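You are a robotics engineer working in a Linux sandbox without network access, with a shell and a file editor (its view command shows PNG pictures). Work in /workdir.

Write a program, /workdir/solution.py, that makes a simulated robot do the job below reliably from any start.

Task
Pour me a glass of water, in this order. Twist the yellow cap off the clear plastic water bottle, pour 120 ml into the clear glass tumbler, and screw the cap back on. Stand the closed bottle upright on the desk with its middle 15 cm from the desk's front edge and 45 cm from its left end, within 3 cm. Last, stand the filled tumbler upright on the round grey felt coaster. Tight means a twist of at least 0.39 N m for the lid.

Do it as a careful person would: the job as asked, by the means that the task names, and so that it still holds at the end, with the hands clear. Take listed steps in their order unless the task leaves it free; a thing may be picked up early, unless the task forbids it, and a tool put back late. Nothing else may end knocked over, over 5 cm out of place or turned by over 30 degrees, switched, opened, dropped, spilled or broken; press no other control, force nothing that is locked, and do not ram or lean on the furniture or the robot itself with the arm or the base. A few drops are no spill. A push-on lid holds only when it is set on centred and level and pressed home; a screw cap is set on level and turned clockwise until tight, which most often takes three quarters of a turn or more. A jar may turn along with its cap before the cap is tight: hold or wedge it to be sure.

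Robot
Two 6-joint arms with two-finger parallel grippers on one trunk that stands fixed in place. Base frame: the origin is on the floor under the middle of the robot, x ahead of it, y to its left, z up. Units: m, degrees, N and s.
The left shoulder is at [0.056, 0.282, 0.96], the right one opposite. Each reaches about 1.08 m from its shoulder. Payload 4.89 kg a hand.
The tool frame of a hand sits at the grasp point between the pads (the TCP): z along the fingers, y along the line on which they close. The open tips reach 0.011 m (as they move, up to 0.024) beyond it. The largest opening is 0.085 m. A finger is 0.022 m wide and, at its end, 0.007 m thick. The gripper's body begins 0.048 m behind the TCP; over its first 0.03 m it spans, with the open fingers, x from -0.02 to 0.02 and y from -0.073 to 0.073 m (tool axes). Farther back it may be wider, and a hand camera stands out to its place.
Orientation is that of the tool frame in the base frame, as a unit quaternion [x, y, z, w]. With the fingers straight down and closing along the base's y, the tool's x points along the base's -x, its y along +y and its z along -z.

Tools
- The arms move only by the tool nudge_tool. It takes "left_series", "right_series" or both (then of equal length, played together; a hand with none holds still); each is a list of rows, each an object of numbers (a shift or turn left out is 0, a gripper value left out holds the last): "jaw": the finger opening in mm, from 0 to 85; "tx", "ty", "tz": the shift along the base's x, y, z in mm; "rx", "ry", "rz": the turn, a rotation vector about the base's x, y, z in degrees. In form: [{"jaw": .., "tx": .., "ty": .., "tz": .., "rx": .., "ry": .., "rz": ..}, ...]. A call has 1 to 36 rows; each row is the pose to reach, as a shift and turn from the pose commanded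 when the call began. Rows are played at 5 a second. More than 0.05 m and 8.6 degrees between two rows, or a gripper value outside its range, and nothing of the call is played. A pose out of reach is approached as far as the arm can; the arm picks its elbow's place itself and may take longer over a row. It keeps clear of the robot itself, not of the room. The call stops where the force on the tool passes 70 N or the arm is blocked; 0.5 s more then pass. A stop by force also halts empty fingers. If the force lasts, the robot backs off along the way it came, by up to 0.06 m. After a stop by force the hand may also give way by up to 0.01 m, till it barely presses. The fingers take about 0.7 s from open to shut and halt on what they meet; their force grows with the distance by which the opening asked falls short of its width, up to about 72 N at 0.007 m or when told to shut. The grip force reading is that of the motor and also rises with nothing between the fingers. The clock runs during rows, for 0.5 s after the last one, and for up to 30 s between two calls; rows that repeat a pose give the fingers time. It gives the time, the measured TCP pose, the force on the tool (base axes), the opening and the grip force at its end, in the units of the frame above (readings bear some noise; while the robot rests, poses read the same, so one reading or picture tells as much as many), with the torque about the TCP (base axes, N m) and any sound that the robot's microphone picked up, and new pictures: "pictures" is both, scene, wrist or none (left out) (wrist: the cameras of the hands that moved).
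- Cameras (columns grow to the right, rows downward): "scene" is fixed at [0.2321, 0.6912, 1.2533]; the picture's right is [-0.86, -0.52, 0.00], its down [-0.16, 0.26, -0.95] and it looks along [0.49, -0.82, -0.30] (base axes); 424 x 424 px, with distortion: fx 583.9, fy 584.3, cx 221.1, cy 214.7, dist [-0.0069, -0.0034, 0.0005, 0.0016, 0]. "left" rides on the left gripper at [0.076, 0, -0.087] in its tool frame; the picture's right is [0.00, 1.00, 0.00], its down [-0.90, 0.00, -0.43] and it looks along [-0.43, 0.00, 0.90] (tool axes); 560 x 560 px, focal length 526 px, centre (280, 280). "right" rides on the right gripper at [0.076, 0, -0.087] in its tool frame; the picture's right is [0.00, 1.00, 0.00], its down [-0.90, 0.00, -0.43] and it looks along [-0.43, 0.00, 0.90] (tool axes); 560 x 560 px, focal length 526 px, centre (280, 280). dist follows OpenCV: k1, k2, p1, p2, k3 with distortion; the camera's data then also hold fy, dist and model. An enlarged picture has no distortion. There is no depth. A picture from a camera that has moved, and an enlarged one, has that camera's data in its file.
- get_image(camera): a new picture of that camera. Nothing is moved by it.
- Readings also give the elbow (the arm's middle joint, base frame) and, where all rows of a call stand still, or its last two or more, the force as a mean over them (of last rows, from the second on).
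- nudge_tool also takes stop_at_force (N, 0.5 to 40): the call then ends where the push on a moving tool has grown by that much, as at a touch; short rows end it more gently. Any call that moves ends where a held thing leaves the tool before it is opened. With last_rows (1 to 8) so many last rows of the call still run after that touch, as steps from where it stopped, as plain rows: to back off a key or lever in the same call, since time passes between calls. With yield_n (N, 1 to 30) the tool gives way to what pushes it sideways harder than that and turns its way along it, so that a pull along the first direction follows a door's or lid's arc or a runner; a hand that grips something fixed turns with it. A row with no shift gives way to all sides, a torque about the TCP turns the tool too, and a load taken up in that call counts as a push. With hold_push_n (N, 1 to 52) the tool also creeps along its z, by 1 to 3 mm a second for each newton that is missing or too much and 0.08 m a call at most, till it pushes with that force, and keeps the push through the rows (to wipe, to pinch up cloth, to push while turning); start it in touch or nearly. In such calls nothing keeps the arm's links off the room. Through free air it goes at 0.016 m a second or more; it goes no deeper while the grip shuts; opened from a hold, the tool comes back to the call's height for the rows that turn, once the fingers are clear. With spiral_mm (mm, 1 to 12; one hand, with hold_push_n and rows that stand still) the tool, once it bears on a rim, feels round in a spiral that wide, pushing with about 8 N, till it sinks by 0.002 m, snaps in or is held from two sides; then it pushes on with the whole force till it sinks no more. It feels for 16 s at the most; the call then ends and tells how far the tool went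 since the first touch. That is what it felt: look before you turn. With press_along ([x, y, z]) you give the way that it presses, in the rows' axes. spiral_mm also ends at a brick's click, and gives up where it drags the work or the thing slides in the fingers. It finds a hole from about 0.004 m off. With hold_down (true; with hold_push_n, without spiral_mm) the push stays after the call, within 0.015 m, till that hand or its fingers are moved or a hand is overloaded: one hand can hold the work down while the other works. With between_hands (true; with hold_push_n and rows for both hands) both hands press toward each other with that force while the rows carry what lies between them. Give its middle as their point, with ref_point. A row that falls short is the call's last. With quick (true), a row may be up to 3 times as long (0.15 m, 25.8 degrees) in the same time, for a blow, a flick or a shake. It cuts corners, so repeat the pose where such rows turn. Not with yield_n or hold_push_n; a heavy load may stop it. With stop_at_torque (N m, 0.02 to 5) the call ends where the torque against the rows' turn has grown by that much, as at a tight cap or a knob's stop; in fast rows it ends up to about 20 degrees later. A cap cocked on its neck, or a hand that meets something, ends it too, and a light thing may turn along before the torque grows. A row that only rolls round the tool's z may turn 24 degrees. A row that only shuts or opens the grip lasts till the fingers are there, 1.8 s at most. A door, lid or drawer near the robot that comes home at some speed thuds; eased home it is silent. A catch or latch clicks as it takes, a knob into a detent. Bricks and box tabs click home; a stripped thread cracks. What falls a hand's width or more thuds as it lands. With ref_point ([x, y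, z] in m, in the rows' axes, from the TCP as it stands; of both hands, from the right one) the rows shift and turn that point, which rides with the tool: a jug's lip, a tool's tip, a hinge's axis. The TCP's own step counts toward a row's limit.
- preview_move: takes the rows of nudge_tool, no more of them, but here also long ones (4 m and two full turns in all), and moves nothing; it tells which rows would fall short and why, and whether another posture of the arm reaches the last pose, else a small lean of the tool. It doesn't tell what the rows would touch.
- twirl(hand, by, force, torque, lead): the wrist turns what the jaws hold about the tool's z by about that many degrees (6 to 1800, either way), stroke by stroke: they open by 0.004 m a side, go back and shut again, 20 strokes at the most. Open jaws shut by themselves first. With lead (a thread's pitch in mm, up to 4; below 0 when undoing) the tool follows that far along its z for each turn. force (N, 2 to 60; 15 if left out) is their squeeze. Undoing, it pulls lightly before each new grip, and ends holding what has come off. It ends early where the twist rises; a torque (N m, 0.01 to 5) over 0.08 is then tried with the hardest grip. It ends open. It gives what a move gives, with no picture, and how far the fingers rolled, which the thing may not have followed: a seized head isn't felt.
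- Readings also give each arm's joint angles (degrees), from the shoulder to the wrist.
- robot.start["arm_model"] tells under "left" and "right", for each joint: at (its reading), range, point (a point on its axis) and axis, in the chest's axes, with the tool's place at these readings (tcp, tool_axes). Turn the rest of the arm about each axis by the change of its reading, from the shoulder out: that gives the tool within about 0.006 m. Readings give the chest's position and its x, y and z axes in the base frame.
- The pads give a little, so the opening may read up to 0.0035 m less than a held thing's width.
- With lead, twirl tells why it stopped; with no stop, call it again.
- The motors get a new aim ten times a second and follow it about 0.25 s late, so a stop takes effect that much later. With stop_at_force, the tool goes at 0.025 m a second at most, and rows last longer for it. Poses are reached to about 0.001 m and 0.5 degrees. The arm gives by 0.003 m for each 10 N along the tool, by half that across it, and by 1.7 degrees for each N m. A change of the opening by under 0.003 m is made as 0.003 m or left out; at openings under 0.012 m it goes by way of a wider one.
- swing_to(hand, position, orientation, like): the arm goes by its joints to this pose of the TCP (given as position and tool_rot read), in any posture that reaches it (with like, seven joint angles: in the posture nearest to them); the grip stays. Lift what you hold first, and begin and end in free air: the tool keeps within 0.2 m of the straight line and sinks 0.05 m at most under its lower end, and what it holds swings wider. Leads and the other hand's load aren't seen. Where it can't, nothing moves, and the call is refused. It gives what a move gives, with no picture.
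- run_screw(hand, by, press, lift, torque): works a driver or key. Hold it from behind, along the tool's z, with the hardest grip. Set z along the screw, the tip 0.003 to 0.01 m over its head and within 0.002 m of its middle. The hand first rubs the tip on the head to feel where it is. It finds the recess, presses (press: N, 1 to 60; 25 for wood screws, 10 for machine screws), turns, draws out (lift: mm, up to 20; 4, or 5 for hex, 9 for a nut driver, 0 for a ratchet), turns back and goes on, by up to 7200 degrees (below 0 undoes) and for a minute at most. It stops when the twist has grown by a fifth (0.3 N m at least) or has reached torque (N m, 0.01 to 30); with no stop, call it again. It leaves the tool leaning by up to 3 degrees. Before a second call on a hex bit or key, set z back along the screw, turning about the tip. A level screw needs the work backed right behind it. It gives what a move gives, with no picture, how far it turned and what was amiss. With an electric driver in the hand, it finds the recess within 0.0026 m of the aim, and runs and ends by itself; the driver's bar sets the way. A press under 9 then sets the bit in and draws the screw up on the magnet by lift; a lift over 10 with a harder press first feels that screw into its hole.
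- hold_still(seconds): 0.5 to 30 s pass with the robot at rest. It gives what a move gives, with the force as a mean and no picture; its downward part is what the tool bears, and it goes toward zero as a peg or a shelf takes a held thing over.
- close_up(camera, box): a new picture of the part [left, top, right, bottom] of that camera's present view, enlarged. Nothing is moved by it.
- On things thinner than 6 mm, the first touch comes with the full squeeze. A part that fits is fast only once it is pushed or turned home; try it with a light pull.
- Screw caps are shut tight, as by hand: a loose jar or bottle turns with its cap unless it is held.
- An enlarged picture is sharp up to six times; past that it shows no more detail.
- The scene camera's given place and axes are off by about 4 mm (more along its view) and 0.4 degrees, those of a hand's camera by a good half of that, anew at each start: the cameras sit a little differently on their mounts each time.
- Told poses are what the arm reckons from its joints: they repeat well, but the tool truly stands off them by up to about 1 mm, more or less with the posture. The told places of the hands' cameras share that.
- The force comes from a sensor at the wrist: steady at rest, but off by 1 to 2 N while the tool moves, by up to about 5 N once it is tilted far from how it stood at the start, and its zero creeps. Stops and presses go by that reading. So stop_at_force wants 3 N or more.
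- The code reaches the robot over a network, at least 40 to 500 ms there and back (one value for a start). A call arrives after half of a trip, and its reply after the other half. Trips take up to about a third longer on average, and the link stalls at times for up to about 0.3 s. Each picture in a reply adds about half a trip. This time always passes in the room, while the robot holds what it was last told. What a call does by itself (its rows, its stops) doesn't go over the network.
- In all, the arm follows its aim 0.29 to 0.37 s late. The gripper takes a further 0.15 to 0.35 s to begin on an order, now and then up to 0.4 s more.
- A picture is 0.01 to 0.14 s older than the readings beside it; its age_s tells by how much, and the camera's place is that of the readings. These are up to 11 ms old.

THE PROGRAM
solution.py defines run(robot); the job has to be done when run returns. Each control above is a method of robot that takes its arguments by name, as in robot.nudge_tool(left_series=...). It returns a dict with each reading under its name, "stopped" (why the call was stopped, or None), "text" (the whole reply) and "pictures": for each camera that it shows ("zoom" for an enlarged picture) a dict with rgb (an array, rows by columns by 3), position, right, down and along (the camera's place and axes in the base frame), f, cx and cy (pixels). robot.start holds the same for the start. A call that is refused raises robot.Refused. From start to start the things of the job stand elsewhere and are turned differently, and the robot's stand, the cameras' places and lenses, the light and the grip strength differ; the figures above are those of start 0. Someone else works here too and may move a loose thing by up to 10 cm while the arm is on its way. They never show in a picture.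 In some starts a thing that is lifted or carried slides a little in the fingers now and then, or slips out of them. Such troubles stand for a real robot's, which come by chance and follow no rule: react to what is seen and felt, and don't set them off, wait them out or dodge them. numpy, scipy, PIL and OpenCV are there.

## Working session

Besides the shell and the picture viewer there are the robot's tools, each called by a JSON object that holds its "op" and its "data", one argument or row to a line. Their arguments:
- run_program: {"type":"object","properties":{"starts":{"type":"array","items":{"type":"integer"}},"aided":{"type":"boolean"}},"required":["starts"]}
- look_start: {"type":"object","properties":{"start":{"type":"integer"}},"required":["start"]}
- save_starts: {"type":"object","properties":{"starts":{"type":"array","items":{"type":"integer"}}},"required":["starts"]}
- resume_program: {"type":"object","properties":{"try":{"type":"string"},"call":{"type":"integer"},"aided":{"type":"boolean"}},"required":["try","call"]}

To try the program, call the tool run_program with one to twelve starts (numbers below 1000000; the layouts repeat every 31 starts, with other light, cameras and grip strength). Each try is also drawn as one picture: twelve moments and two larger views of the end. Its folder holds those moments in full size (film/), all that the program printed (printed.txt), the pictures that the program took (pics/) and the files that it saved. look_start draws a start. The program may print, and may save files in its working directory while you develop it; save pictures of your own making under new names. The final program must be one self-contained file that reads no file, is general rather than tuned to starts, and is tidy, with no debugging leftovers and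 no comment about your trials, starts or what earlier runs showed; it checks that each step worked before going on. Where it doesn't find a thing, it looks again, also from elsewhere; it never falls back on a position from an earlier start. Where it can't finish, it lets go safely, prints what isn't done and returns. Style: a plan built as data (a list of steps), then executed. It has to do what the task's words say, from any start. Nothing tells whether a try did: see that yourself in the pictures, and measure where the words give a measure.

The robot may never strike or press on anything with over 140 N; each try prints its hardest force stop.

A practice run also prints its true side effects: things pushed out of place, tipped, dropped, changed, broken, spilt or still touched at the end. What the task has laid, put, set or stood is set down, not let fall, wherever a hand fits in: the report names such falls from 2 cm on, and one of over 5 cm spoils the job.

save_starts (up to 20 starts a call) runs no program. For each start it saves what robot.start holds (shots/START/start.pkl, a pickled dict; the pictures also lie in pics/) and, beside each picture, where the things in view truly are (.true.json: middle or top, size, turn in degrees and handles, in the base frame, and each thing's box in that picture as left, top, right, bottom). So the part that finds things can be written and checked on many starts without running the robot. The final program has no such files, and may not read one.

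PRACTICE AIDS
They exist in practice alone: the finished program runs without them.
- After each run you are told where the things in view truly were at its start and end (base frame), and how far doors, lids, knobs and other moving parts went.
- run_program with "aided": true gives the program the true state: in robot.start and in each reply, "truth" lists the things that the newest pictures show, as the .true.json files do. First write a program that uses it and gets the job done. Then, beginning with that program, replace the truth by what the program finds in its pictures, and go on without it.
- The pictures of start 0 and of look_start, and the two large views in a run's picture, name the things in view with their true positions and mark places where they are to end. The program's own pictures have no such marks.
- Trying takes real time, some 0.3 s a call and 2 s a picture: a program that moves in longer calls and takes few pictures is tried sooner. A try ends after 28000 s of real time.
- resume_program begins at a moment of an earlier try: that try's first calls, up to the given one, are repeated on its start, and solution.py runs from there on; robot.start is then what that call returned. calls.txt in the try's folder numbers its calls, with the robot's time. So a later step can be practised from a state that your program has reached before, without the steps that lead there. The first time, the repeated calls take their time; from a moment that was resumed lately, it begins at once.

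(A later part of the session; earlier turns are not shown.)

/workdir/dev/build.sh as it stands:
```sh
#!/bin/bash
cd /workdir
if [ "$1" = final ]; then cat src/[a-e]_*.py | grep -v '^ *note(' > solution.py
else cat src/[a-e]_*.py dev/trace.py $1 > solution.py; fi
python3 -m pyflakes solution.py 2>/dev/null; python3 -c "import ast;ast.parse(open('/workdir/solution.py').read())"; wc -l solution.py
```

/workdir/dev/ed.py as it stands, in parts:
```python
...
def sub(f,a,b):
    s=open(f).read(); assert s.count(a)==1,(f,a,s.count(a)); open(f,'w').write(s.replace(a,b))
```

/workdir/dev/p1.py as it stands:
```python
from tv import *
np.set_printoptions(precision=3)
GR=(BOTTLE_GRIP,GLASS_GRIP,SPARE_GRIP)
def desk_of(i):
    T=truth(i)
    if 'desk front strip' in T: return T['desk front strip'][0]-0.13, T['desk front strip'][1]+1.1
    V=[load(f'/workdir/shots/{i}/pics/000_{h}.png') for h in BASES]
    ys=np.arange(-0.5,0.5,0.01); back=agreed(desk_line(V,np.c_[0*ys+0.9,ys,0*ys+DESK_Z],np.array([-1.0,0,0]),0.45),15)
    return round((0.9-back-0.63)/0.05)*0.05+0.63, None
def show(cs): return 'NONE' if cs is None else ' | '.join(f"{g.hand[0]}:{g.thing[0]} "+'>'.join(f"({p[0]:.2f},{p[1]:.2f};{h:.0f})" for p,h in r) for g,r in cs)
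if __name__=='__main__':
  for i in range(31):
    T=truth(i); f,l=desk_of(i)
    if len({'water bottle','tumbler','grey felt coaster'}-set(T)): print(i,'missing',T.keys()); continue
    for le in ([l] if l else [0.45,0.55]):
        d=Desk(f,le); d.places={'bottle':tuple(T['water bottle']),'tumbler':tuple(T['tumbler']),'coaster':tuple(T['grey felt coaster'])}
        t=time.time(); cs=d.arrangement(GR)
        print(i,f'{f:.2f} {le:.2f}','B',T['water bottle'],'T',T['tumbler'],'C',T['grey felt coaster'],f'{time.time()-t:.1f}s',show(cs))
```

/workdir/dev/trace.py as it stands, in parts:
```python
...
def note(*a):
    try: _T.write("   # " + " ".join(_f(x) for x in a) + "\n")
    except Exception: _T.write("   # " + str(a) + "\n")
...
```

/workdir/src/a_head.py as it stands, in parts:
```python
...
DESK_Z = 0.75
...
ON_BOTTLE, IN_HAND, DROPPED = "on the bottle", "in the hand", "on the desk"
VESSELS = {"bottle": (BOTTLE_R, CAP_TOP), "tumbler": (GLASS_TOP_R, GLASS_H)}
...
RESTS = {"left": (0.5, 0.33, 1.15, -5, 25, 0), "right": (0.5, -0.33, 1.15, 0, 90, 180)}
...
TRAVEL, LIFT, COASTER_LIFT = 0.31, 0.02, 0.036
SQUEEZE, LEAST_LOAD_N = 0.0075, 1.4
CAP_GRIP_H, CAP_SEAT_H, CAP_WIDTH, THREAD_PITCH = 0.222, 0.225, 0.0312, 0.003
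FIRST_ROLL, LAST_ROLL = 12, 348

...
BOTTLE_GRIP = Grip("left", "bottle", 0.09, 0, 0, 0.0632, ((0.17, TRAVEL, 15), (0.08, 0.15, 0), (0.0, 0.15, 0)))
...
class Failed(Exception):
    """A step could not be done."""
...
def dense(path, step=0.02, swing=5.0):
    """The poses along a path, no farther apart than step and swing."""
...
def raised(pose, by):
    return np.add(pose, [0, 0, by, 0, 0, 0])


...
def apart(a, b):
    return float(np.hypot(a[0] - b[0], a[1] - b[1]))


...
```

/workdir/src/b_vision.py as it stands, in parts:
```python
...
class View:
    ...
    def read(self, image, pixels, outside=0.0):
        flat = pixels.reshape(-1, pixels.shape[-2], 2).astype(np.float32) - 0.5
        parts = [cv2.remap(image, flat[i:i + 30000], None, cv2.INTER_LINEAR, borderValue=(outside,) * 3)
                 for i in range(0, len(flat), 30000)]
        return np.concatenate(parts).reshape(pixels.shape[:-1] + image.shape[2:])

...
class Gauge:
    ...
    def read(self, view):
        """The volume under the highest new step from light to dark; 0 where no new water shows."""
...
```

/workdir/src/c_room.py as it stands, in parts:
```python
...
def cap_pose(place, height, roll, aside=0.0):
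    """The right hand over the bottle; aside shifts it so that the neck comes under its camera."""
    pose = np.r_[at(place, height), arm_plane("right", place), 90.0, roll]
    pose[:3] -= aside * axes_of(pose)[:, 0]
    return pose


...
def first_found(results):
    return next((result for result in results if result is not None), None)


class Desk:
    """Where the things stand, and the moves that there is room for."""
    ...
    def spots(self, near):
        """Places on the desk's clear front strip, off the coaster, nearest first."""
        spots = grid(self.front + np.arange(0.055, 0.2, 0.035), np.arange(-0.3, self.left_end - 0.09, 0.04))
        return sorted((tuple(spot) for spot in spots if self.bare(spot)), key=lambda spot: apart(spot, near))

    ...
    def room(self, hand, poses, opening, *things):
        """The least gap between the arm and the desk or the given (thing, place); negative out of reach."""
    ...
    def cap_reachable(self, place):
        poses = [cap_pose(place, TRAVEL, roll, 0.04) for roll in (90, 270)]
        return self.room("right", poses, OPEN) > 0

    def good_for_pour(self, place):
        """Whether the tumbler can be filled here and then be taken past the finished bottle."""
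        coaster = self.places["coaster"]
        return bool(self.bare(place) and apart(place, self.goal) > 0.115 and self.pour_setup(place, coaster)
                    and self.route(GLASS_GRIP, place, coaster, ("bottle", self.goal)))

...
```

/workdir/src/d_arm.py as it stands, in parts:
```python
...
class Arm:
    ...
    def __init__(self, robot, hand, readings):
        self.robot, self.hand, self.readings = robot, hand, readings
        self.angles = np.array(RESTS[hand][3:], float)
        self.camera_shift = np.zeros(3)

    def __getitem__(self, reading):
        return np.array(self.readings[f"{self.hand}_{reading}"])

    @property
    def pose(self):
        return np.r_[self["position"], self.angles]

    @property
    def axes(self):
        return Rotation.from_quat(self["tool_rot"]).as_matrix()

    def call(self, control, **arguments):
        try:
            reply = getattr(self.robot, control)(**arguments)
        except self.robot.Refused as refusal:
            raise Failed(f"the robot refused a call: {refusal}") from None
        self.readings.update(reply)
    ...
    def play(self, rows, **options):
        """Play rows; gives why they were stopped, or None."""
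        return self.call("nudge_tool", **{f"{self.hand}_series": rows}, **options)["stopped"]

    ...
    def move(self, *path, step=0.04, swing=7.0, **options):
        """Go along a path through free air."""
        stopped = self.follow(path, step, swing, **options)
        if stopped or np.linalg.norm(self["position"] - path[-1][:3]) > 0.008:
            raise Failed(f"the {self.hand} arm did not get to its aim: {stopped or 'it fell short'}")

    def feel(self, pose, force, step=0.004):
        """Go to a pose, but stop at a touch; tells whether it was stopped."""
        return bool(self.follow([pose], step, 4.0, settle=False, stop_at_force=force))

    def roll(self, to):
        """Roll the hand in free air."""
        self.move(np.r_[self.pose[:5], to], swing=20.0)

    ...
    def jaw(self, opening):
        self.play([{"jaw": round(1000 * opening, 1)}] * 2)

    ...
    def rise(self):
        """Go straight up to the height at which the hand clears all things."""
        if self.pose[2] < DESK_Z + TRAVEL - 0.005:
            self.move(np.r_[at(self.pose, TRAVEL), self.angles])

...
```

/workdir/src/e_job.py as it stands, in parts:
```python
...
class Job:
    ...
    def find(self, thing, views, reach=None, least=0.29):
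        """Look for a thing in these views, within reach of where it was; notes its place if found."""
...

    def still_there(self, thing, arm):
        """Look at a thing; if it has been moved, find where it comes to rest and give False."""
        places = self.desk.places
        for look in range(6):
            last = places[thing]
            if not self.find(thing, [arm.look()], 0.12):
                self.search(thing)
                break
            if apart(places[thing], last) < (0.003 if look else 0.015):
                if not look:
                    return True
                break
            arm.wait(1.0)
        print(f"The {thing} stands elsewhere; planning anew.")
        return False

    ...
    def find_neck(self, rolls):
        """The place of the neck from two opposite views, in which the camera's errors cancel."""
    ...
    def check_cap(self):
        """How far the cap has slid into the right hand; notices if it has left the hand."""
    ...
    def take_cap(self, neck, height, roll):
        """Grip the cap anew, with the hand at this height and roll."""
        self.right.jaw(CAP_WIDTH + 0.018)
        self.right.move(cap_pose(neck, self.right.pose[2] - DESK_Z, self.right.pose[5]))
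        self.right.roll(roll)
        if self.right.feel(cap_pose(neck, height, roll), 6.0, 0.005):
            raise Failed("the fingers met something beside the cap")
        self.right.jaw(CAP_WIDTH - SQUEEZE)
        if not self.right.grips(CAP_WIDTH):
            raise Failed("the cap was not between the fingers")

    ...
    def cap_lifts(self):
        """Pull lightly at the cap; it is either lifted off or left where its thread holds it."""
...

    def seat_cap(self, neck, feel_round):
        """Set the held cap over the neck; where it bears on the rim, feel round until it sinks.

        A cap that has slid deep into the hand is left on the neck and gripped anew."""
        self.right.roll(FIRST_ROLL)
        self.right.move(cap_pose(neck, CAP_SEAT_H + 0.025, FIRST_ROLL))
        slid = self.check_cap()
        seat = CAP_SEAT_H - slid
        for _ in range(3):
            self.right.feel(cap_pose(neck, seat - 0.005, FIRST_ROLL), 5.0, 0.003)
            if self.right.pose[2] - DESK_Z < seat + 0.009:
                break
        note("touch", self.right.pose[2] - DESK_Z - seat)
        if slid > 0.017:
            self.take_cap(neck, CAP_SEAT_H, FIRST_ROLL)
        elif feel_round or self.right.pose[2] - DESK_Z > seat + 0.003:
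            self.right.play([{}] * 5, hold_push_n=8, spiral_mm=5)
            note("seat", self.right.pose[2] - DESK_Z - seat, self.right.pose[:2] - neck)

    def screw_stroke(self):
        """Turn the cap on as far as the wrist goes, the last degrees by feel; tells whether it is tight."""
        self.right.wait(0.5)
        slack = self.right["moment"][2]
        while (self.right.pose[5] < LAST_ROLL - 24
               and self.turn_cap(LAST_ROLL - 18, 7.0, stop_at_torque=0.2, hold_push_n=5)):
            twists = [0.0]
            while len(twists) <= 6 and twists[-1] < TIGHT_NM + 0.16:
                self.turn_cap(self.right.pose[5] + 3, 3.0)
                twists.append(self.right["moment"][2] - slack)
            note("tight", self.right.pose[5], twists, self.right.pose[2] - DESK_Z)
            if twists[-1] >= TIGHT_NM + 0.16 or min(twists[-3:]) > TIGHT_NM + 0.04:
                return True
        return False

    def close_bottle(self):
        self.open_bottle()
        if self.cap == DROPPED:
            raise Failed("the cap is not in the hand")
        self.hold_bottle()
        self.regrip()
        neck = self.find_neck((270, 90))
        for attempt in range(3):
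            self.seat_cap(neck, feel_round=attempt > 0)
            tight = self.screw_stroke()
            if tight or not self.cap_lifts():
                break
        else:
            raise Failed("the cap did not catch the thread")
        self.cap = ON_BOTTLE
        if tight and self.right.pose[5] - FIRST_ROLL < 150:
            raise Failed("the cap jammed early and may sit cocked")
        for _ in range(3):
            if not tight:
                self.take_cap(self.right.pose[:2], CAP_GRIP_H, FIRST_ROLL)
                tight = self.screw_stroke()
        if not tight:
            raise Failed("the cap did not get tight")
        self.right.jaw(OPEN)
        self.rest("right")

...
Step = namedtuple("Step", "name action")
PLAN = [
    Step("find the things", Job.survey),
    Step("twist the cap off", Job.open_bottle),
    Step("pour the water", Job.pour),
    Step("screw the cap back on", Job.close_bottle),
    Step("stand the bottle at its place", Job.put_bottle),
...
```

View /tmp/m.png

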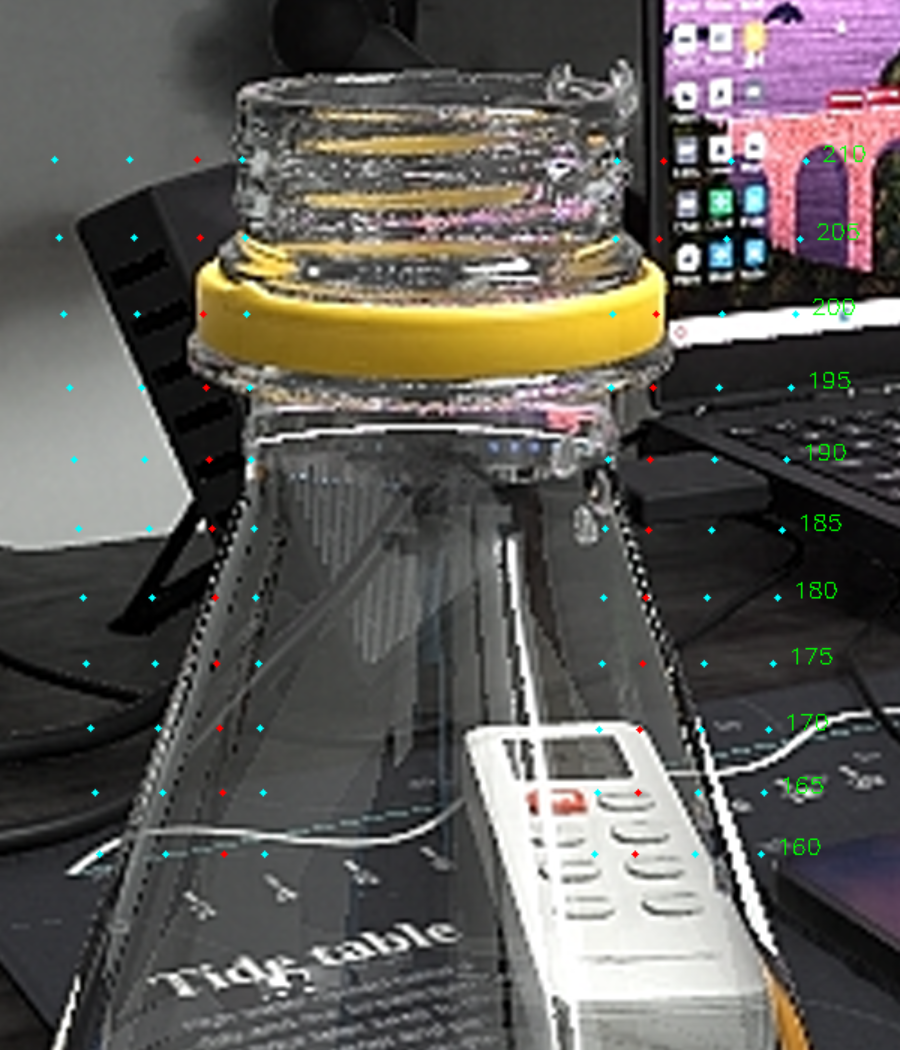

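```bash
cd /workdir; grep -n -B8 -A22 "# touch" runs/020_start201/trace.txt | cut -c1-330 | head -60; grep -A3 "# touch" runs/020_start212/trace.txt runs/016_start23/trace.txt runs/017_start106/trace.txt | cut -c1-360
```

```text
615-256 t=None [1240] get_i {'camera': 'right'}
616-      T water bottle [0.757, -0.02, 0.857] tilt 0 yaw 72.0 z [0.75, 0.963]
617-      T lid [0.76, -0.018, 0.997] tilt 1 yaw 34.0 z [0.99, 1.004]
618-   # patch (((0.0095) 0.0000) ((-0.0475) 0.0017))
619-   # cap slid 0.0095
620-257 t=325.1 [1247] nudge {'stop_at_force': 5.0} r n=14  p=[0.7599, -0.018, 0.9851] j6=-168.4 w=0.0308 F=[-0.1, 0.1, 0.7] M=[-0.05, -0.01, 0.0] STOP stopped in row 8 (right hand): the force on the tool changed by as much as was asked; the commanded pose now lies on the row's lin
621-258 t=326.2 [1251] nudge {'stop_at_force': 5.0} r n=9  p=[0.76, -0.0182, 0.985] j6=-168.1 w=0.0308 F=[0.1, -0.2, 0.8] M=[-0.09, -0.03, 0.01] STOP stopped in row 3 (right hand): the force on the tool changed by as much as was asked; the commanded pose now lies on the row's lin
622-259 t=327.4 [1254] nudge {'stop_at_force': 5.0} r n=9  p=[0.76, -0.018, 0.985] j6=-168.0 w=0.0308 F=[-0.6, -0.6, 0.6] M=[-0.08, -0.06, 0.0] STOP stopped in row 3 (right hand): the force on the tool changed by as much as was asked; the commanded pose now lies on the row's lin
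623:   # touch 0.0195
624-260 t=331.4 [1268] nudge {'hold_push_n': 8, 'spiral_mm': 5} r n=5  p=[0.76, -0.0181, 0.9726] j6=-167.8 w=0.0308 F=[-0.2, 0.1, 0.8] M=[-0.03, -0.02, 0.0] STOP stopped in row 5 (right hand): it sank and bears again, or is held from two sides; the commanded pose is now the measured one
625-   # seat 0.0071 (0.0006 -0.0001)
626-261 t=332.9 [1273] nudge  r n=2 49.2 p=[0.76, -0.0181, 0.9726] j6=-167.8 w=0.0496 F=[-0.2, 0.2, 0.2] M=[-0.01, -0.02, 0.0]
627-262 t=334.0 [1276] nudge  r n=2  p=[0.7577, -0.0192, 0.9725] j6=-167.9 w=0.0496 F=[-0.3, 1.5, 0.2] M=[-0.02, 0.0, 0.0]
628-263 t=335.8 [1282] nudge  r n=6  p=[0.7583, -0.0203, 0.9734] j6=-69.0 w=0.0496 F=[0.4, 0.0, -0.1] M=[-0.03, -0.03, -0.01]
629-264 t=337.5 [1288] nudge  r n=5  p=[0.7576, -0.0196, 0.9719] j6=10.0 w=0.0496 F=[0.2, -2.6, 0.5] M=[-0.04, -0.1, 0.02]
630-265 t=338.3 [1290] nudge {'stop_at_force': 6.0} r n=1  p=[0.7566, -0.0197, 0.975] j6=9.8 w=0.0496 F=[0.2, -2.1, -0.2] M=[-0.03, -0.01, -0.02]
631-266 t=344.2 [1306] nudge  r n=2 23.7 p=[0.7574, -0.0227, 0.9766] j6=10.2 w=0.036 F=[1.0, -6.2, 3.2] M=[-0.82, -0.03, -0.15]
632-PRINT Could not screw the cap back on: the cap was not between the fingers.
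633-267 t=346.5 [1312] nudge  l n=2 85.0 p=[0.7574, -0.0176, 0.8403] j6=0.6 w=0.0852 F=[-2.8, -0.9, 0.2] M=[0.13, 0.09, 0.45]
634-268 t=349.8 [1320] nudge  l n=13  p=[0.6141, 0.0708, 1.0593] j6=-5.8 w=0.0852 F=[-1.6, -1.2, -0.7] M=[0.1, -0.08, 0.39]
635-269 t=352.2 [1327] nudge  l n=9  p=[0.5, 0.3296, 1.1503] j6=-9.7 w=0.0852 F=[-1.4, -0.9, -0.6] M=[0.11, -0.17, 0.17]
636-270 t=353.7 [1330] nudge  r n=4  p=[0.7568, -0.0196, 1.0559] j6=9.6 w=0.0336 F=[0.1, 0.1, -4.2] M=[-0.13, 0.0, -0.01]
637-271 t=356.7 [1337] nudge  r n=12  p=[0.4998, -0.3296, 1.1515] j6=-5.3 w=0.0332 F=[0.1, 0.7, -3.9] M=[-0.22, 0.05, 0.0]
638-272 t=358.8 [1342] nudge  l n=7  p=[0.5198, 0.1199, 1.1497] j6=16.1 w=0.0852 F=[-1.0, -0.8, -0.3] M=[0.13, -0.1, 0.13]
639-273 t=None [1343] get_i {'camera': 'left'}
640-      T water bottle [0.507, -0.298, 1.032] tilt 16 yaw 74.0 z [0.919, 1.144]
641-      T lid [0.5, -0.329, 1.134] tilt 45 yaw -172.0 z [1.114, 1.154]
642-274 t=361.2 [1348] nudge  l n=8  p=[0.5198, 0.3805, 1.15] j6=-12.0 w=0.0852 F=[-1.4, -0.8, -0.7] M=[0.11, -0.19, 0.13]
643-275 t=None [1349] get_i {'camera': 'left'}
644-      T water bottle [0.507, -0.296, 1.032] tilt 17 yaw 73.0 z [0.919, 1.144]
645-276 t=362.6 [1351] nudge  l n=3  p=[0.4997, 0.3297, 1.1499] j6=-9.5 w=0.0852 F=[-1.7, -0.7, -0.8] M=[0.1, -0.19, 0.15]
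runs/020_start212/trace.txt:   # touch 0.0074
runs/020_start212/trace.txt-256 t=337.7 [1164] nudge {'hold_push_n': 8, 'spiral_mm': 5} r n=5  p=[0.7221, 0.0192, 0.9753] j6=-168.0 w=0.0308 F=[0.4, 0.7, 0.9] M=[-0.1, -0.03, -0.02] STOP stopped in row 5 (right hand): it sank and bears again, or is held from two sides; the commanded pose is now the measured one
runs/020_start212/trace.txt-   # seat 0.0010 (-0.0023 -0.0018)
runs/020_start212/trace.txt-257 t=339.4 [1168] nudge  r n=2 49.2 p=[0.7222, 0.0192, 0.9754] j6=-168.0 w=0.05 F=[0.1, 0.4, 0.1] M=[-0.06, 0.01, 0.01]
--
runs/016_start23/trace.txt:   # touch 0.0060
runs/016_start23/trace.txt-149 t=260.1 [2138] nudge {'hold_push_n': 8, 'spiral_mm': 5} r n=5  p=[0.7195, 0.0611, 0.9757] j6=-168.1 w=0.0314 F=[-0.9, -0.3, 0.2] M=[0.03, -0.05, 0.04] STOP stopped in row 5 (right hand): it sank and bears again, or is held from two sides; the commanded pose is now the measured one
runs/016_start23/trace.txt-   # seat -0.0004 (-0.0012 0.0008)
runs/016_start23/trace.txt-150 t=261.5 [2141] hold_ {'seconds': 0.5} L[0.56, 1.81, 2.55] R[-0.78, 0.18, 0.05]
--
runs/017_start106/trace.txt:   # touch 0.0062
runs/017_start106/trace.txt-164 t=221.1 [1410] nudge {'hold_push_n': 8, 'spiral_mm': 5} r n=5  p=[0.7551, -0.0179, 0.9752] j6=-167.9 w=0.0312 F=[0.6, 0.9, 2.2] M=[-0.08, -0.03, 0.01] STOP stopped in row 5 (right hand): it sank and bears again, or is held from two sides; the commanded pose is now the measured one
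runs/017_start106/trace.txt-   # seat -0.0003 (-0.0021 0.0003)
runs/017_start106/trace.txt-165 t=222.1 [1414] hold_ {'seconds': 0.5} L[1.42, -2.55, -3.57] R[0.41, 0.79, 0.99]
```

```bash
cd /workdir; cat dev/mock.py | head -150; cat dev/m2.py; cat dev/ed.py; cat dev/sum.sh
```

```text
import sys,os,json,numpy as np
os.makedirs('/tmp/mock',exist_ok=True)
import p1
from scipy.spatial.transform import Rotation as Rot
def go(i,le=None,fault=None):
    os.chdir('/tmp/mock'); G={}; exec(open('/workdir/solution.py').read(),G)
    T=p1.truth(i); f,l=p1.desk_of(i); l=l or le or 0.5
    W={'bottle':np.array(T['water bottle']),'tumbler':np.array(T['tumbler']),'coaster':np.array(T['grey felt coaster'])}
    class Refused(Exception): pass
    class R:
        def __init__(s):
            s.Refused=Refused; s.t=0; s.p={'left':np.array([.49,.27,1.19]),'right':np.array([.51,-.22,1.19])}; s.R={h:np.diag([-1.,1,-1]) for h in s.p}
            s.w={h:0.085 for h in s.p}; s.held={h:None for h in s.p}; s.turn=255; s.vol=0; s.flow=0; s.M=0; s.F={h:0 for h in s.p}; s.start=s.reply()
        def reply(s,stop=None,**k):
            r={'time':round(s.t,1),'stopped':stop,'text':'','pictures':{}}
            for h in s.p: r.update({h+'_position':s.p[h].round(4).tolist(),h+'_tool_rot':Rot.from_matrix(s.R[h]).as_quat().round(3).tolist(),h+'_width':s.w[h],h+'_contact_force':[0,0,s.F[h]],h+'_mean force':[0,0,s.F[h]],h+'_moment':[0,0,s.M],h+'_joint angles':[0]*7})
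            r.update(k); return r
        def tick(s,dt):
            s.t+=dt
            if s.held['left']=='bottle':
                tilt=np.degrees(np.arccos(np.clip(s.R['left'][2,0],-1,1))); s.vol+=max(0,(tilt-73)*15-s.vol)/8*dt
        def nudge_tool(s,left_series=None,right_series=None,**k):
            h='left' if left_series else 'right'; rows=left_series or right_series; assert 1<=len(rows)<=36
            json.dumps([rows,k]); p0,R0=s.p[h].copy(),s.R[h].copy(); stop=None; s.tick(0.2)
            for row in rows:
                p=p0+np.array([row.get(a,0) for a in('tx','ty','tz')])/1000; Rn=Rot.from_rotvec([row.get(a,0) for a in('rx','ry','rz')],degrees=True).as_matrix()@R0
                d=Rot.from_matrix(s.R[h].T@Rn).as_rotvec(degrees=True)
                assert np.linalg.norm(p-s.p[h])<=0.05 and (np.linalg.norm(d)<=8.6 or (np.linalg.norm(d[:2])<0.5 and abs(d[2])<=24)),(p-s.p[h],d)
                s.F[h]=-5 if s.held[h] in W and p[2]>(0.8405 if s.held[h]=='bottle' else 0.8165 if h=='right' else 0.8125) else 0
                if s.held[h]=='cap' and np.linalg.norm(p[:2]-W['bottle'])<0.01:
                    if p[2]<0.978: s.turn+=d[2]; s.turn=max(s.turn,0); s.M=max(0,s.turn-235)*0.03
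                    if 'stop_at_torque' in k and s.M>k['stop_at_torque']: stop='torque'
                    if s.turn>0 and p[2]>0.979: stop='as much as was asked'; break
                    if 'stop_at_force' in k and p[2]<0.975 and p[2]<s.p[h][2]: p[2]=0.975; stop='as much as was asked'
                s.p[h],s.R[h]=p,Rn; s.tick(0.2)
                if s.held[h] in W and s.R[h][2,0]*(1 if h=='left' else -1)>0.7: W[s.held[h]]=p[:2].copy()
                if 'jaw' in row:
                    s.held[h]=None; s.w[h]=row['jaw']/1000
                    for n,w,q,lo,hi in (('cap',0.0312,W['bottle'],0.95,1.0),('bottle',0.0632,W['bottle'],0.8,0.9),('tumbler',0.0772,W['tumbler'],0.8,0.85)):
                        if s.w[h]<w and np.linalg.norm(p[:2]-q)<0.015 and lo<p[2]<hi: s.held[h]=n; s.w[h]=w; break
                if fault: stop=fault(s,h,W) or stop
                if stop: break
            s.tick(0.5); return s.reply(stop)
        def swing_to(s,hand,position,orientation,like):
            json.dumps([position,orientation,like]); s.p[hand]=np.array(position); s.R[hand]=Rot.from_quat(orientation).as_matrix(); s.tick(3); return s.reply()
        def hold_still(s,seconds): s.tick(seconds+0.5); return s.reply()
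        def pic(s,h):
            A=s.R[h]@G['CAMERA_AXES']; s.tick(0.3)
            return dict(rgb=np.zeros((560,560,3),np.uint8),position=s.p[h]+s.R[h]@G['CAMERA_AT'],right=A[:,0],down=A[:,1],along=A[:,2],f=526,cx=280,cy=280,age_s=0.05)
        def get_image(s,camera): return dict(text='',stopped=None,pictures={camera:s.pic(camera)})
        def close_up(s,camera,box): json.dumps(box); return dict(text='',stopped=None,pictures={'zoom':s.pic(camera)})
    r=R()
    def seen(n,h):
        def f(views,area,*a):
            ok=[v for v in views if np.abs(v.project(G['at'](W[n],h))-280).max()<270]
            return W[n]+np.random.randn(2)*0.001 if ok and area[0]<W[n][0]<area[1] and area[2]<W[n][1]<area[3] else None
        return f
    G.update(camera_shift=lambda v:np.zeros(3),find_desk=lambda v:(f,l),find_bottle=seen('bottle',0.21),find_glass=seen('tumbler',0.05),find_coaster=seen('coaster',0),neck_slide=lambda *a:np.zeros(3),cap_slide=lambda v:0.0,glass_foot=lambda v,p:G['at'](p))
    G['Gauge'].read=lambda s,v: r.vol+7*(r.R['left'][2,0]<0.35) if r.vol>5 else 0.0; G['Gauge'].in_place=lambda s,v:True
    G['run'](r); print(i,'t',round(r.t),'vol',round(r.vol),'turn',r.turn,np.round(W['bottle']-(f+.15,l-.45),3),np.round(W['tumbler']-W['coaster'],3),r.held)
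if __name__=='__main__':
    for i in map(int,sys.argv[1:]): go(i)
import mock,sys,io,contextlib,numpy as np,p1
from multiprocessing import Pool
def one(a):
    i,seed,when=a; rng=np.random.default_rng(seed*100+i); st={'done':False}
    f,l=p1.desk_of(i)
    def fault(s,h,W):
        if st['done'] or s.held[h]: return
        if when=='late' and s.vol<100: return
        thing='bottle' if when=='bottle' else 'tumbler'
        if np.linalg.norm(s.p[h]-np.r_[W[thing],0.8])<0.15 and h==('left' if thing=='bottle' else 'right'):
            st['done']=True
            for _ in range(100):
                a=rng.uniform(0,7); p=W[thing]+rng.uniform(0.04,0.1)*np.array([np.cos(a),np.sin(a)])
                o=W['tumbler' if thing=='bottle' else 'bottle']
                if f+0.045<p[0]<f+0.30 and np.linalg.norm(p-o)>0.085 and np.linalg.norm(p-W['coaster'])>0.09: W[thing]=p; st['p']=np.round(p-(f,0),3); break
    out=io.StringIO()
    with contextlib.redirect_stdout(out):
        try: mock.go(i,fault=fault)
        except Exception as e: print('EXC',repr(e))
    return a,st.get('p'),out.getvalue()
if __name__=='__main__':
    jobs=[(i,s,sys.argv[1]) for i in range(31) for s in range(int(sys.argv[2]))]
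    bad=0
    with Pool(4) as P:
        for a,p,o in P.imap_unordered(one,jobs):
            if 'Done.' not in o or 'Could' in o: bad+=1; print(a,p,o[:230].replace('\n',' | '),flush=True)
    print('bad',bad,'of',len(jobs))
V,R,A,J,H=['/workdir/src/'+f for f in ('b_vision.py','c_room.py','d_arm.py','e_job.py','a_head.py')]
def sub(f,a,b):
    s=open(f).read(); assert s.count(a)==1,(f,a,s.count(a)); open(f,'w').write(s.replace(a,b))
#!/bin/bash
# summary of tries
for d in "$@"; do echo "== $d"; t=$d/trace.txt
grep -E "# weight" $t | awk '{printf "%s ",$3} END{if(NR)print "weights"}'
grep -E "# (pour|calm)" $t | awk '/pour/{if($4>0||p)printf "%.1f:%.0f ",$3,$4; if($4>0)p=1} /calm/{printf "[%.1f] ",$3} END{print ""}'
grep -E "# (touch|seat|turned|more|set down|cap|tight)" $t | sed 's/^ *# //' | cut -c1-150| tr '\n' ';'; echo
grep -E "^PRINT|REFUSED| X \[" $t | cut -c1-200
done
```

```bash
cd /workdir; cp -r src /tmp/src_v6; cd dev; python3 - <<'E'
from ed import *
sub(J,'''    def still_there(self, thing, arm):
        """Look at a thing; if it has been moved, find where it comes to rest and give False."""
        places = self.desk.places
        for look in range(6):
            last = places[thing]
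            if not self.find(thing, [arm.look()], 0.12):
''','''    def glimpse(self, thing, arm):
        """Find a thing near its last place; where it blends with what is behind it, look from a little higher."""
        if self.find(thing, [arm.look()], 0.12):
            return True
        pose = arm.pose
        arm.move(raised(pose, 0.025))
        view = arm.look()
        arm.move(pose)
        return self.find(thing, [view], 0.12)

    def still_there(self, thing, arm):
        """Look at a thing; if it has been moved, find where it comes to rest and give False."""
        places = self.desk.places
        for look in range(6):
            last = places[thing]
            if not self.glimpse(thing, arm):
''')
sub(J,'''        self.right.jaw(CAP_WIDTH + 0.018)
        self.right.move(cap_pose(neck, self.right.pose[2] - DESK_Z, self.right.pose[5]))
''','''        self.right.jaw(CAP_WIDTH + 0.018)
        self.cap = ON_BOTTLE
        self.right.move(cap_pose(neck, self.right.pose[2] - DESK_Z, self.right.pose[5]))
''')
s=open(J).read()
a=s.index('    def seat_cap('); b=s.index('    def screw_stroke(')
s=s[:a]+'''    def seat_cap(self, neck, feel_round):
        """Set the held cap on the neck; where it or a finger bears on the rim, feel round. Tells whether it sank.

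        A cap that has slid so deep that the fingertips come near the bottle's shoulder is then gripped anew."""
        self.right.roll(FIRST_ROLL)
        self.right.move(cap_pose(neck, CAP_SEAT_H + 0.025, FIRST_ROLL))
        seat = max(CAP_SEAT_H - self.check_cap(), SHOULDER_H)
        for _ in range(3):
            self.right.feel(cap_pose(neck, seat - 0.005, FIRST_ROLL), 5.0, 0.003)
            if self.right.height < seat + 0.009:
                break
        note("touch", self.right.height - seat)
        for spirals in range(3):
            if self.right.height > seat + 0.003 or (feel_round and not spirals):
                self.right.play([{}] * 5, hold_push_n=8, spiral_mm=5)
                note("seat", self.right.height - seat, self.right.pose[:2] - neck)
        sunk = self.right.height <= seat + 0.003
        if not sunk:
            self.right.rise()
        elif seat < SHOULDER_H + 0.006:
            self.take_cap(self.right.pose[:2], CAP_SEAT_H, FIRST_ROLL)
        return sunk

'''+s[b:]
open(J,'w').write(s)
sub(J,'''        neck = self.find_neck((270, 90))
        for attempt in range(3):
            self.seat_cap(neck, feel_round=attempt > 0)
            tight = self.screw_stroke()
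            if tight or not self.cap_lifts():
                break
''','''        for attempt in range(4):
            if self.seat_cap(self.find_neck((270, 90)), feel_round=attempt > 0):
                tight = self.screw_stroke()
                if tight or not self.cap_lifts():
                    break
''')
sub(J,'''        places = self.desk.places
        spot = first_found(spot for spot in self.desk.spots(RESTS["right"]) if self.desk.cap_reachable(spot)
                           and min(apart(spot, places[thing]) for thing in VESSELS) > 0.15)
        if spot is None:
            raise Failed("there is no free spot for the cap")
        self.right.rise()
        self.right.move(cap_pose(spot, TRAVEL, 180), cap_pose(spot, 0.05, 180))
        self.right.feel(cap_pose(spot, 0.015, 180), 4.0, 0.003)
''','''        way = self.desk.way_to_lay_cap()
        if way is None:
            raise Failed("there is no free spot for the cap")
        self.right.rise()
        self.right.move(*way)
        self.right.feel(raised(way[-1], -0.035), 4.0, 0.003)
''')
sub(R,'''    def good_for_pour(self, place):''','''    def way_to_lay_cap(self):
        """The poses by which the right hand comes down over a free spot, or None."""
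        vessels = [(thing, self.places[thing]) for thing in VESSELS]
        ways = ([cap_pose(spot, height, 180) for height in (TRAVEL, 0.05)] for spot in self.spots(RESTS["right"]))
        return first_found(way for way in ways if self.room("right", dense(way), CAP_WIDTH + 0.018, *vessels) > 0.02)

    def good_for_pour(self, place):''')
sub(A,'''    @property
    def axes(self):''','''    @property
    def height(self):
        return self["position"][2] - DESK_Z

    @property
    def axes(self):''')
sub(A,"if self.pose[2] < DESK_Z + TRAVEL - 0.005:","if self.height < TRAVEL - 0.005:")
sub(J,"cap_pose(neck, self.right.pose[2] - DESK_Z, self.right.pose[5])","cap_pose(neck, self.right.height, self.right.pose[5])")
sub(J,"twists, self.right.pose[2] - DESK_Z)","twists, self.right.height)")
sub(H,"CAP_GRIP_H, CAP_SEAT_H, CAP_WIDTH, THREAD_PITCH = 0.222, 0.225, 0.0312, 0.003\n",
"""CAP_WIDTH, THREAD_PITCH = 0.0312, 0.003
# The right hand's heights on the shut cap, on the cap just set on, and with its fingertips on the bottle's shoulder.
CAP_GRIP_H, CAP_SEAT_H, SHOULDER_H = 0.222, 0.225, 0.202
""")
E
cd ..; dev/build.sh; grep -n "TRAVEL, LIFT" -A8 src/a_head.py; sed -n 1,12p runs/020_start213/calls.txt; grep -n "^28[5-9]\|^29[0-2]" runs/020_start213/calls.txt | cut -c1-200; grep "# shift\|# desk\|# found" runs/020_start213/trace.txt | head -30
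```

```text
1470 solution.py
46:TRAVEL, LIFT, COASTER_LIFT = 0.31, 0.02, 0.036
47-SQUEEZE, LEAST_LOAD_N = 0.0075, 1.4
48-CAP_WIDTH, THREAD_PITCH = 0.0312, 0.003
49-# The right hand's heights on the shut cap, on the cap just set on, and with its fingertips on the bottle's shoulder.
50-CAP_GRIP_H, CAP_SEAT_H, SHOULDER_H = 0.222, 0.225, 0.202
51-FIRST_ROLL, LAST_ROLL = 12, 348
52-
53-# The rounds of looks over the desk: each hand's poses, and how well the tumbler's faint outline has to fit by then.
54-LOOKOUTS = (
1 1.1 s nudge_tool
2 5.1 s swing_to
3 6.2 s nudge_tool
4 8.3 s swing_to
5 10.4 s nudge_tool
6 10.5 s get_image
7 12.9 s nudge_tool
8 13.0 s get_image
9 14.3 s nudge_tool
10 17.7 s nudge_tool
11 17.8 s get_image
12 20.2 s nudge_tool
285:285 416.4 s hold_still
286:286 423.4 s nudge_tool
287:287 430.4 s nudge_tool
288:288 432.3 s nudge_tool
289:289 434.0 s nudge_tool
290:290 437.3 s nudge_tool
291:291 439.8 s nudge_tool
292:292 441.1 s nudge_tool
   # shift left (0.0033 0.0000 0.0013)
   # shift right (0.0005 -0.0019 -0.0019)
   # desk (0.7250 0.4980)
   # found bottle (0.9179 0.3376)
   # found coaster (0.8030 -0.3000)
   # found tumbler None
   # shift left (0.0033 0.0000 0.0013)
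   # shift right (0.0007 -0.0019 -0.0019)
   # desk (0.7290 0.4980)
   # found bottle (0.9178 0.3372)
   # found coaster (0.8030 -0.3000)
   # found tumbler (0.9680 -0.1805)
   # found tumbler (0.9605 -0.1795)
   # found tumbler (0.9610 -0.1795)
   # found tumbler (0.9640 -0.1795)
   # found bottle (0.9184 0.3368)
   # found bottle (0.9186 0.3367)
   # found bottle (0.9181 0.3371)
   # found bottle (0.9179 0.3372)
   # found bottle (0.9168 0.3373)
   # found tumbler (0.8900 -0.1375)
   # found bottle (0.9346 -0.0191)
   # found tumbler (0.8860 -0.1390)
   # found bottle (0.9344 -0.0197)
   # found bottle (0.9341 -0.0194)
   # found bottle (0.9334 -0.0189)
   # found tumbler (0.8905 -0.1380)
   # found bottle (0.7846 -0.0219)
   # found tumbler (0.8860 -0.1390)
   # found bottle (0.7874 -0.0231)
```

```bash
cd /workdir; grep -E "^(23[0-9]|24[01]) t=" runs/020_start213/trace.txt | cut -c1-170
cat > dev/x_resume.py <<'E'

# ---- resume at the closing step
def _ang(arm):
    e = Rotation.from_matrix(arm.axes).as_euler("ZYZ", degrees=True) - [0, 90, 180]
    return np.array([e[0], e[1], e[2] % 360 if arm.hand == "right" else (e[2] + 180) % 360 - 180])
def _resume(self):
    self.desk = Desk(0.729, 0.498)
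    self.desk.places.update(bottle=(0.7846, -0.0219), coaster=(0.803, -0.3), tumbler=(0.886, -0.139))
    self.left.camera_shift = np.array([0.0033, 0, 0.0013]); self.right.camera_shift = np.array([0.0007, -0.0019, -0.0019])
    for arm in self.arms.values(): arm.angles = _ang(arm)
    note("angles", self.left.angles, self.right.angles)
    self.held, self.cap = BOTTLE_GRIP, IN_HAND
    self.pouring.poured = 120
    self.hold_bottle = lambda: None
    self.regrip = lambda: None
def _after(self):
    del self.hold_bottle, self.regrip
PLAN[:] = [Step("resume", _resume), PLAN[3], Step("x", _after)] + PLAN[4:5]
E
dev/build.sh dev/x_resume.py
```

```text
230 t=308.3 [1089] hold_ {'seconds': 2.0} L[-2.77, -3.67, 0.3] R[1.4, 2.74, 0.0]
231 t=None [1092] close {'camera': 'right', 'box': [128, 0, 514, 386]}
232 t=309.6 [1095] nudge  l n=2  p=[0.9321, -0.0238, 0.8521] j6=-56.2 w=0.0623 F=[-3.2, -3.3, 0.0] M=[0.13, 0.49, 0.68]
233 t=313.4 [1103] nudge  l n=15  p=[0.9338, -0.0192, 0.8649] j6=0.1 w=0.0623 F=[-3.1, -3.7, 0.2] M=[0.21, 0.49, 0.72]
234 t=316.3 [1109] nudge  l n=11  p=[0.7839, -0.0197, 0.8651] j6=0.3 w=0.0612 F=[-3.3, -3.8, -0.1] M=[0.27, 0.42, 0.8]
235 t=318.7 [1115] nudge {'stop_at_force': 3.0} l n=13  p=[0.7843, -0.0198, 0.8451] j6=-0.2 w=0.0612 F=[-3.2, -2.7, 0.7] M=[0.32, 0.47, 0.67] STOP stopped in row 9 (left 
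236 t=319.7 [1117] nudge {'stop_at_force': 3.0} l n=6  p=[0.7843, -0.0198, 0.8451] j6=-0.3 w=0.0612 F=[-3.1, -2.8, 1.2] M=[0.33, 0.48, 0.68] STOP stopped in row 2 (left h
237 t=321.4 [1121] nudge  l n=2 85.0 p=[0.7835, -0.0194, 0.8454] j6=-0.3 w=0.0851 F=[-3.1, -2.8, 3.7] M=[0.31, 0.46, 0.66]
238 t=322.6 [1124] nudge {'stop_at_force': 6.0} l n=2  p=[0.7835, -0.0195, 0.84] j6=0.2 w=0.0851 F=[-3.5, -2.9, 3.8] M=[0.33, 0.48, 0.72]
239 t=325.1 [1128] nudge  l n=2 55.7 p=[0.7831, -0.02, 0.8402] j6=0.2 w=0.0616 F=[-3.4, -1.7, 3.7] M=[0.34, 0.42, 0.74]
240 t=327.0 [1134] nudge  r n=6  p=[0.823, -0.2997, 1.0603] j6=26.3 w=0.0304 F=[1.4, 2.8, -0.2] M=[-0.23, 0.07, 0.02]
241 t=331.3 [1147] nudge  r n=18  p=[0.7967, -0.0574, 1.0595] j6=87.0 w=0.0304 F=[-0.6, -0.2, -0.8] M=[0.02, -0.09, 0.01]
1488 solution.py
```

{"op": "resume_program", "data": {
  "try": "020_start213",
  "call": 240,
  "aided": true
}}

```text
start 213: the program ran to its end; ended at 397 s after 38 calls; force stops 0; side effects: none; picture: runs/021_start213/film.png
truly, at the start (base frame, m): water bottle middle [0.915, 0.338, 0.856], turned 27.0 degrees; tumbler middle [0.965, -0.178, 0.796], turned 91.0 degrees; desk front strip top [0.86, -0.6, 0.75], turned -90.0 degrees; grey felt coaster middle [0.807, -0.3, 0.752], turned 144.0 degrees; lid middle [0.915, 0.338, 0.96], turned 27.0 degrees
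truly, at the end (base frame, m): water bottle middle [0.883, 0.046, 0.856], turned 20.0 degrees; tumbler middle [0.891, -0.139, 0.796], turned 95.0 degrees; desk front strip top [0.86, -0.6, 0.75], turned -90.0 degrees; grey felt coaster middle [0.807, -0.3, 0.752], turned 144.0 degrees
truly, parts that move: control key slides from 0 (shut) to 4 (open) mm: -0 at the start, -0 to -0 on the way, -0 at the end; menu key slides from 0 (shut) to 4 (open) mm: -0 at the start, -0 to -0 on the way, -0 at the end; alt key slides from 0 (shut) to 4 (open) mm: -0 at the start, -0 to -0 on the way, -0 at the end; space bar slides from 0 (shut) to 4 (open) mm: -0 at the start, -0 to -0 on the way, -0 at the end; second alt key slides from 0 (shut) to 4 (open) mm: -0 at the start, -0 to -0 on the way, -0 at the end; function key slides from 0 (shut) to 4 (open) mm: -0 at the start, -0 to -0 on the way, -0 at the end
The bottle has slid in the fingers; gripping it anew.
Done.
```

```bash
cd /workdir; cut -c1-250 runs/021_start213/trace.txt | head -75
```

```text
   # angles (-31.1783 -0.0436 -0.1561) (63.1030 23.6179 275.4263)
1 t=331.3 [12] nudge  r n=18  p=[0.7965, -0.0577, 1.0593] j6=86.9 w=0.0304 F=[-0.6, -0.2, -0.8] M=[0.02, -0.09, 0.01]
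2 t=332.6 [15] nudge  r n=3  p=[0.7965, -0.0577, 1.0596] j6=87.4 w=0.0304 F=[-0.4, -0.3, -0.6] M=[0.04, -0.06, 0.02]
3 t=333.8 [19] nudge  r n=2  p=[0.7961, -0.0578, 1.0353] j6=87.4 w=0.0304 F=[-0.3, 0.3, -0.6] M=[-0.05, -0.05, 0.01]
4 t=None [20] get_i {'camera': 'right'}
      T water bottle [0.784, -0.021, 0.856] tilt 0 yaw 13.0 z [0.75, 0.963]
      T tumbler [0.891, -0.139, 0.796] tilt 0 yaw 95.0 z [0.75, 0.842]
      T grey felt coaster [0.807, -0.3, 0.752] tilt 0 yaw 144.0 z [0.75, 0.755]
      T lid [0.796, -0.057, 1.044] tilt 1 yaw 83.0 z [1.037, 1.051]
5 t=335.8 [25] nudge  r n=6  p=[0.7969, -0.058, 1.0351] j6=-13.2 w=0.0304 F=[-0.1, 0.2, -0.7] M=[-0.04, -0.02, 0.01]
6 t=338.2 [31] nudge  r n=5  p=[0.7961, -0.0573, 1.0349] j6=-92.9 w=0.0299 F=[-0.3, -0.2, -0.9] M=[0.02, -0.04, 0.0]
7 t=339.6 [34] nudge  r n=3  p=[0.7699, 0.0168, 1.0352] j6=-87.3 w=0.0299 F=[-0.2, 0.2, -0.9] M=[-0.03, -0.02, 0.01]
8 t=None [35] get_i {'camera': 'right'}
      T water bottle [0.785, -0.021, 0.856] tilt 0 yaw 13.0 z [0.75, 0.963]
      T lid [0.77, 0.017, 1.048] tilt 1 yaw -96.0 z [1.041, 1.055]
   # neck ((0.7840 -0.0200) (0.7855 -0.0233))
9 t=341.7 [41] nudge  r n=6  p=[0.7698, 0.0172, 1.035] j6=-165.0 w=0.0299 F=[-0.2, 0.1, -0.7] M=[-0.02, -0.03, 0.0]
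10 t=343.0 [44] nudge  r n=3  p=[0.7845, -0.0217, 1.0006] j6=-168.4 w=0.0299 F=[-0.4, 0.2, -0.5] M=[-0.04, -0.05, 0.0]
11 t=None [46] get_i {'camera': 'right'}
      T water bottle [0.785, -0.021, 0.857] tilt 0 yaw 13.0 z [0.75, 0.963]
      T lid [0.785, -0.021, 1.013] tilt 1 yaw -18.0 z [1.006, 1.02]
   # patch (((0.0232) 0.0002) ((-0.0533) 0.0018))
   # cap slid 0.0232
12 t=347.5 [59] nudge {'stop_at_force': 5.0} r n=18  p=[0.7846, -0.0215, 0.9531] j6=-167.9 w=0.0299 F=[-0.4, -0.2, -0.4] M=[0.06, -0.05, -0.01] STOP stopped in row 18 (right hand): the force on the tool changed by as much as was asked; the commanded 
   # touch 0.0011
13 t=349.0 [62] nudge  r n=2 49.2 p=[0.7846, -0.0215, 0.9531] j6=-167.9 w=0.0492 F=[-0.3, -0.1, -0.8] M=[0.02, -0.04, 0.02]
14 t=350.2 [64] nudge  r n=2  p=[0.7846, -0.0215, 0.9531] j6=-167.9 w=0.0492 F=[-0.3, -0.2, -0.9] M=[0.03, -0.03, 0.02]
15 t=351.5 [67] nudge  r n=3  p=[0.7846, -0.0214, 0.953] j6=-168.3 w=0.0492 F=[-0.4, -0.2, -0.6] M=[0.02, -0.07, 0.02]
16 t=353.2 [71] nudge {'stop_at_force': 6.0} r n=5  p=[0.7848, -0.0217, 0.9752] j6=-167.8 w=0.0492 F=[-0.4, 0.0, -0.9] M=[0.01, -0.05, -0.02]
17 t=355.6 [75] nudge  r n=2 23.7 p=[0.7848, -0.0216, 0.9751] j6=-167.8 w=0.0308 F=[0.0, 0.0, -1.3] M=[0.02, 0.01, -0.02]
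18 t=356.6 [78] hold_ {'seconds': 0.5} L[-3.41, -3.82, 3.43] R[-0.04, 0.05, -1.05]
19 t=362.1 [91] nudge {'stop_at_torque': 0.2, 'hold_push_n': 5} r n=23  p=[0.7846, -0.0214, 0.973] j6=-9.1 w=0.0308 F=[-0.3, -0.2, 5.0] M=[0.0, 0.07, 0.03]
20 t=365.7 [103] nudge {'stop_at_torque': 0.2, 'hold_push_n': 5} r n=23  p=[0.7846, -0.0214, 0.972] j6=85.6 w=0.0308 F=[-0.4, 0.8, -0.1] M=[0.06, 0.01, -0.39] STOP stopped in row 16 (right hand): the torque grew by the amount asked; the commanded pos
21 t=366.6 [106] nudge  r n=1  p=[0.7847, -0.0217, 0.972] j6=87.0 w=0.0308 F=[-0.5, -0.2, -0.7] M=[-0.07, -0.02, 0.23]
22 t=367.5 [108] nudge  r n=1  p=[0.7844, -0.0216, 0.972] j6=91.5 w=0.0308 F=[-0.4, 0.3, -1.0] M=[0.08, 0.16, 0.48]
23 t=368.4 [111] nudge  r n=1  p=[0.7849, -0.0216, 0.9719] j6=94.8 w=0.0308 F=[-1.3, -0.2, -0.6] M=[-0.02, 0.16, 0.59]
   # tight 274.8075 (0.0000 0.2500 0.5000 0.6100) 0.2219
24 t=370.4 [116] nudge  r n=2 85.0 p=[0.785, -0.0216, 0.9718] j6=95.6 w=0.0851 F=[0.0, 0.1, -0.8] M=[-0.02, -0.01, -0.01]
25 t=371.9 [119] nudge  r n=4  p=[0.785, -0.0223, 1.0604] j6=94.8 w=0.0851 F=[-0.6, 0.2, -0.9] M=[-0.05, -0.08, -0.01]
26 t=376.2 [130] nudge  r n=18  p=[0.4998, -0.3289, 1.1496] j6=-5.6 w=0.0851 F=[-0.1, 0.4, -0.6] M=[-0.06, -0.01, 0.0]
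   # plan ((l:bottle (((0.7846 -0.0219) -31.3771) ((0.8790 0.0480) -24.4281))))
27 t=377.5 [133] nudge  l n=3  p=[0.7834, -0.0196, 0.8597] j6=0.3 w=0.0616 F=[-3.6, -3.0, 0.0] M=[0.31, 0.45, 0.72]
28 t=380.0 [140] nudge  l n=9  p=[0.8794, 0.0473, 0.8596] j6=-0.2 w=0.0612 F=[-3.5, -3.5, 0.0] M=[0.24, 0.45, 0.74]
   # load 0.0000
PRINT The bottle has slid in the fingers; gripping it anew.
29 t=382.2 [146] nudge {'stop_at_force': 3.0} l n=11  p=[0.8796, 0.0471, 0.8441] j6=-0.2 w=0.0612 F=[-3.4, -3.5, 0.4] M=[0.26, 0.47, 0.76] STOP stopped in row 8 (left hand): the force on the tool changed by as much as was asked; the commanded pose no
30 t=383.3 [150] nudge {'stop_at_force': 3.0} l n=6  p=[0.8798, 0.0473, 0.8441] j6=0.1 w=0.0612 F=[-3.4, -3.5, 0.3] M=[0.23, 0.41, 0.75] STOP stopped in row 2 (left hand): the force on the tool changed by as much as was asked; the commanded pose now 
   # set down 0.0041
31 t=385.0 [153] nudge  l n=2 85.0 p=[0.8797, 0.0473, 0.844] j6=0.2 w=0.0849 F=[-3.3, -2.9, 3.1] M=[0.23, 0.41, 0.67]
32 t=386.1 [156] nudge {'stop_at_force': 6.0} l n=2  p=[0.8795, 0.0473, 0.8403] j6=0.1 w=0.0849 F=[-2.9, -3.0, 3.4] M=[0.25, 0.47, 0.67]
33 t=388.4 [161] nudge  l n=2 55.7 p=[0.8794, 0.0472, 0.8404] j6=0.0 w=0.0612 F=[-3.3, -3.1, 3.6] M=[0.26, 0.47, 0.69]
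   # plan ()
34 t=389.9 [164] nudge  l n=2 85.0 p=[0.8794, 0.0472, 0.8404] j6=0.0 w=0.0849 F=[-3.3, -3.2, 3.5] M=[0.25, 0.46, 0.7]
35 t=391.8 [167] nudge  l n=6  p=[0.8068, 0.08, 0.9] j6=0.0 w=0.0849 F=[-2.1, -3.8, 3.6] M=[0.27, 0.48, 0.72]
36 t=None [169] get_i {'camera': 'left'}
      T water bottle [0.883, 0.046, 0.856] tilt 0 yaw 20.0 z [0.75, 0.963]
      T lid [0.883, 0.046, 0.96] tilt 0 yaw 88.0 z [0.954, 0.967]
   # found bottle (0.8855 0.0440)
37 t=394.3 [173] nudge  l n=8  p=[0.7243, 0.1183, 1.06] j6=-3.9 w=0.0849 F=[-3.7, -2.6, 2.8] M=[0.28, 0.24, 0.61]
38 t=397.0 [178] nudge  l n=10  p=[0.4999, 0.3297, 1.1495] j6=-10.0 w=0.0849 F=[-3.1, -3.0, 2.8] M=[0.24, 0.18, 0.47]
PRINT Done.
```

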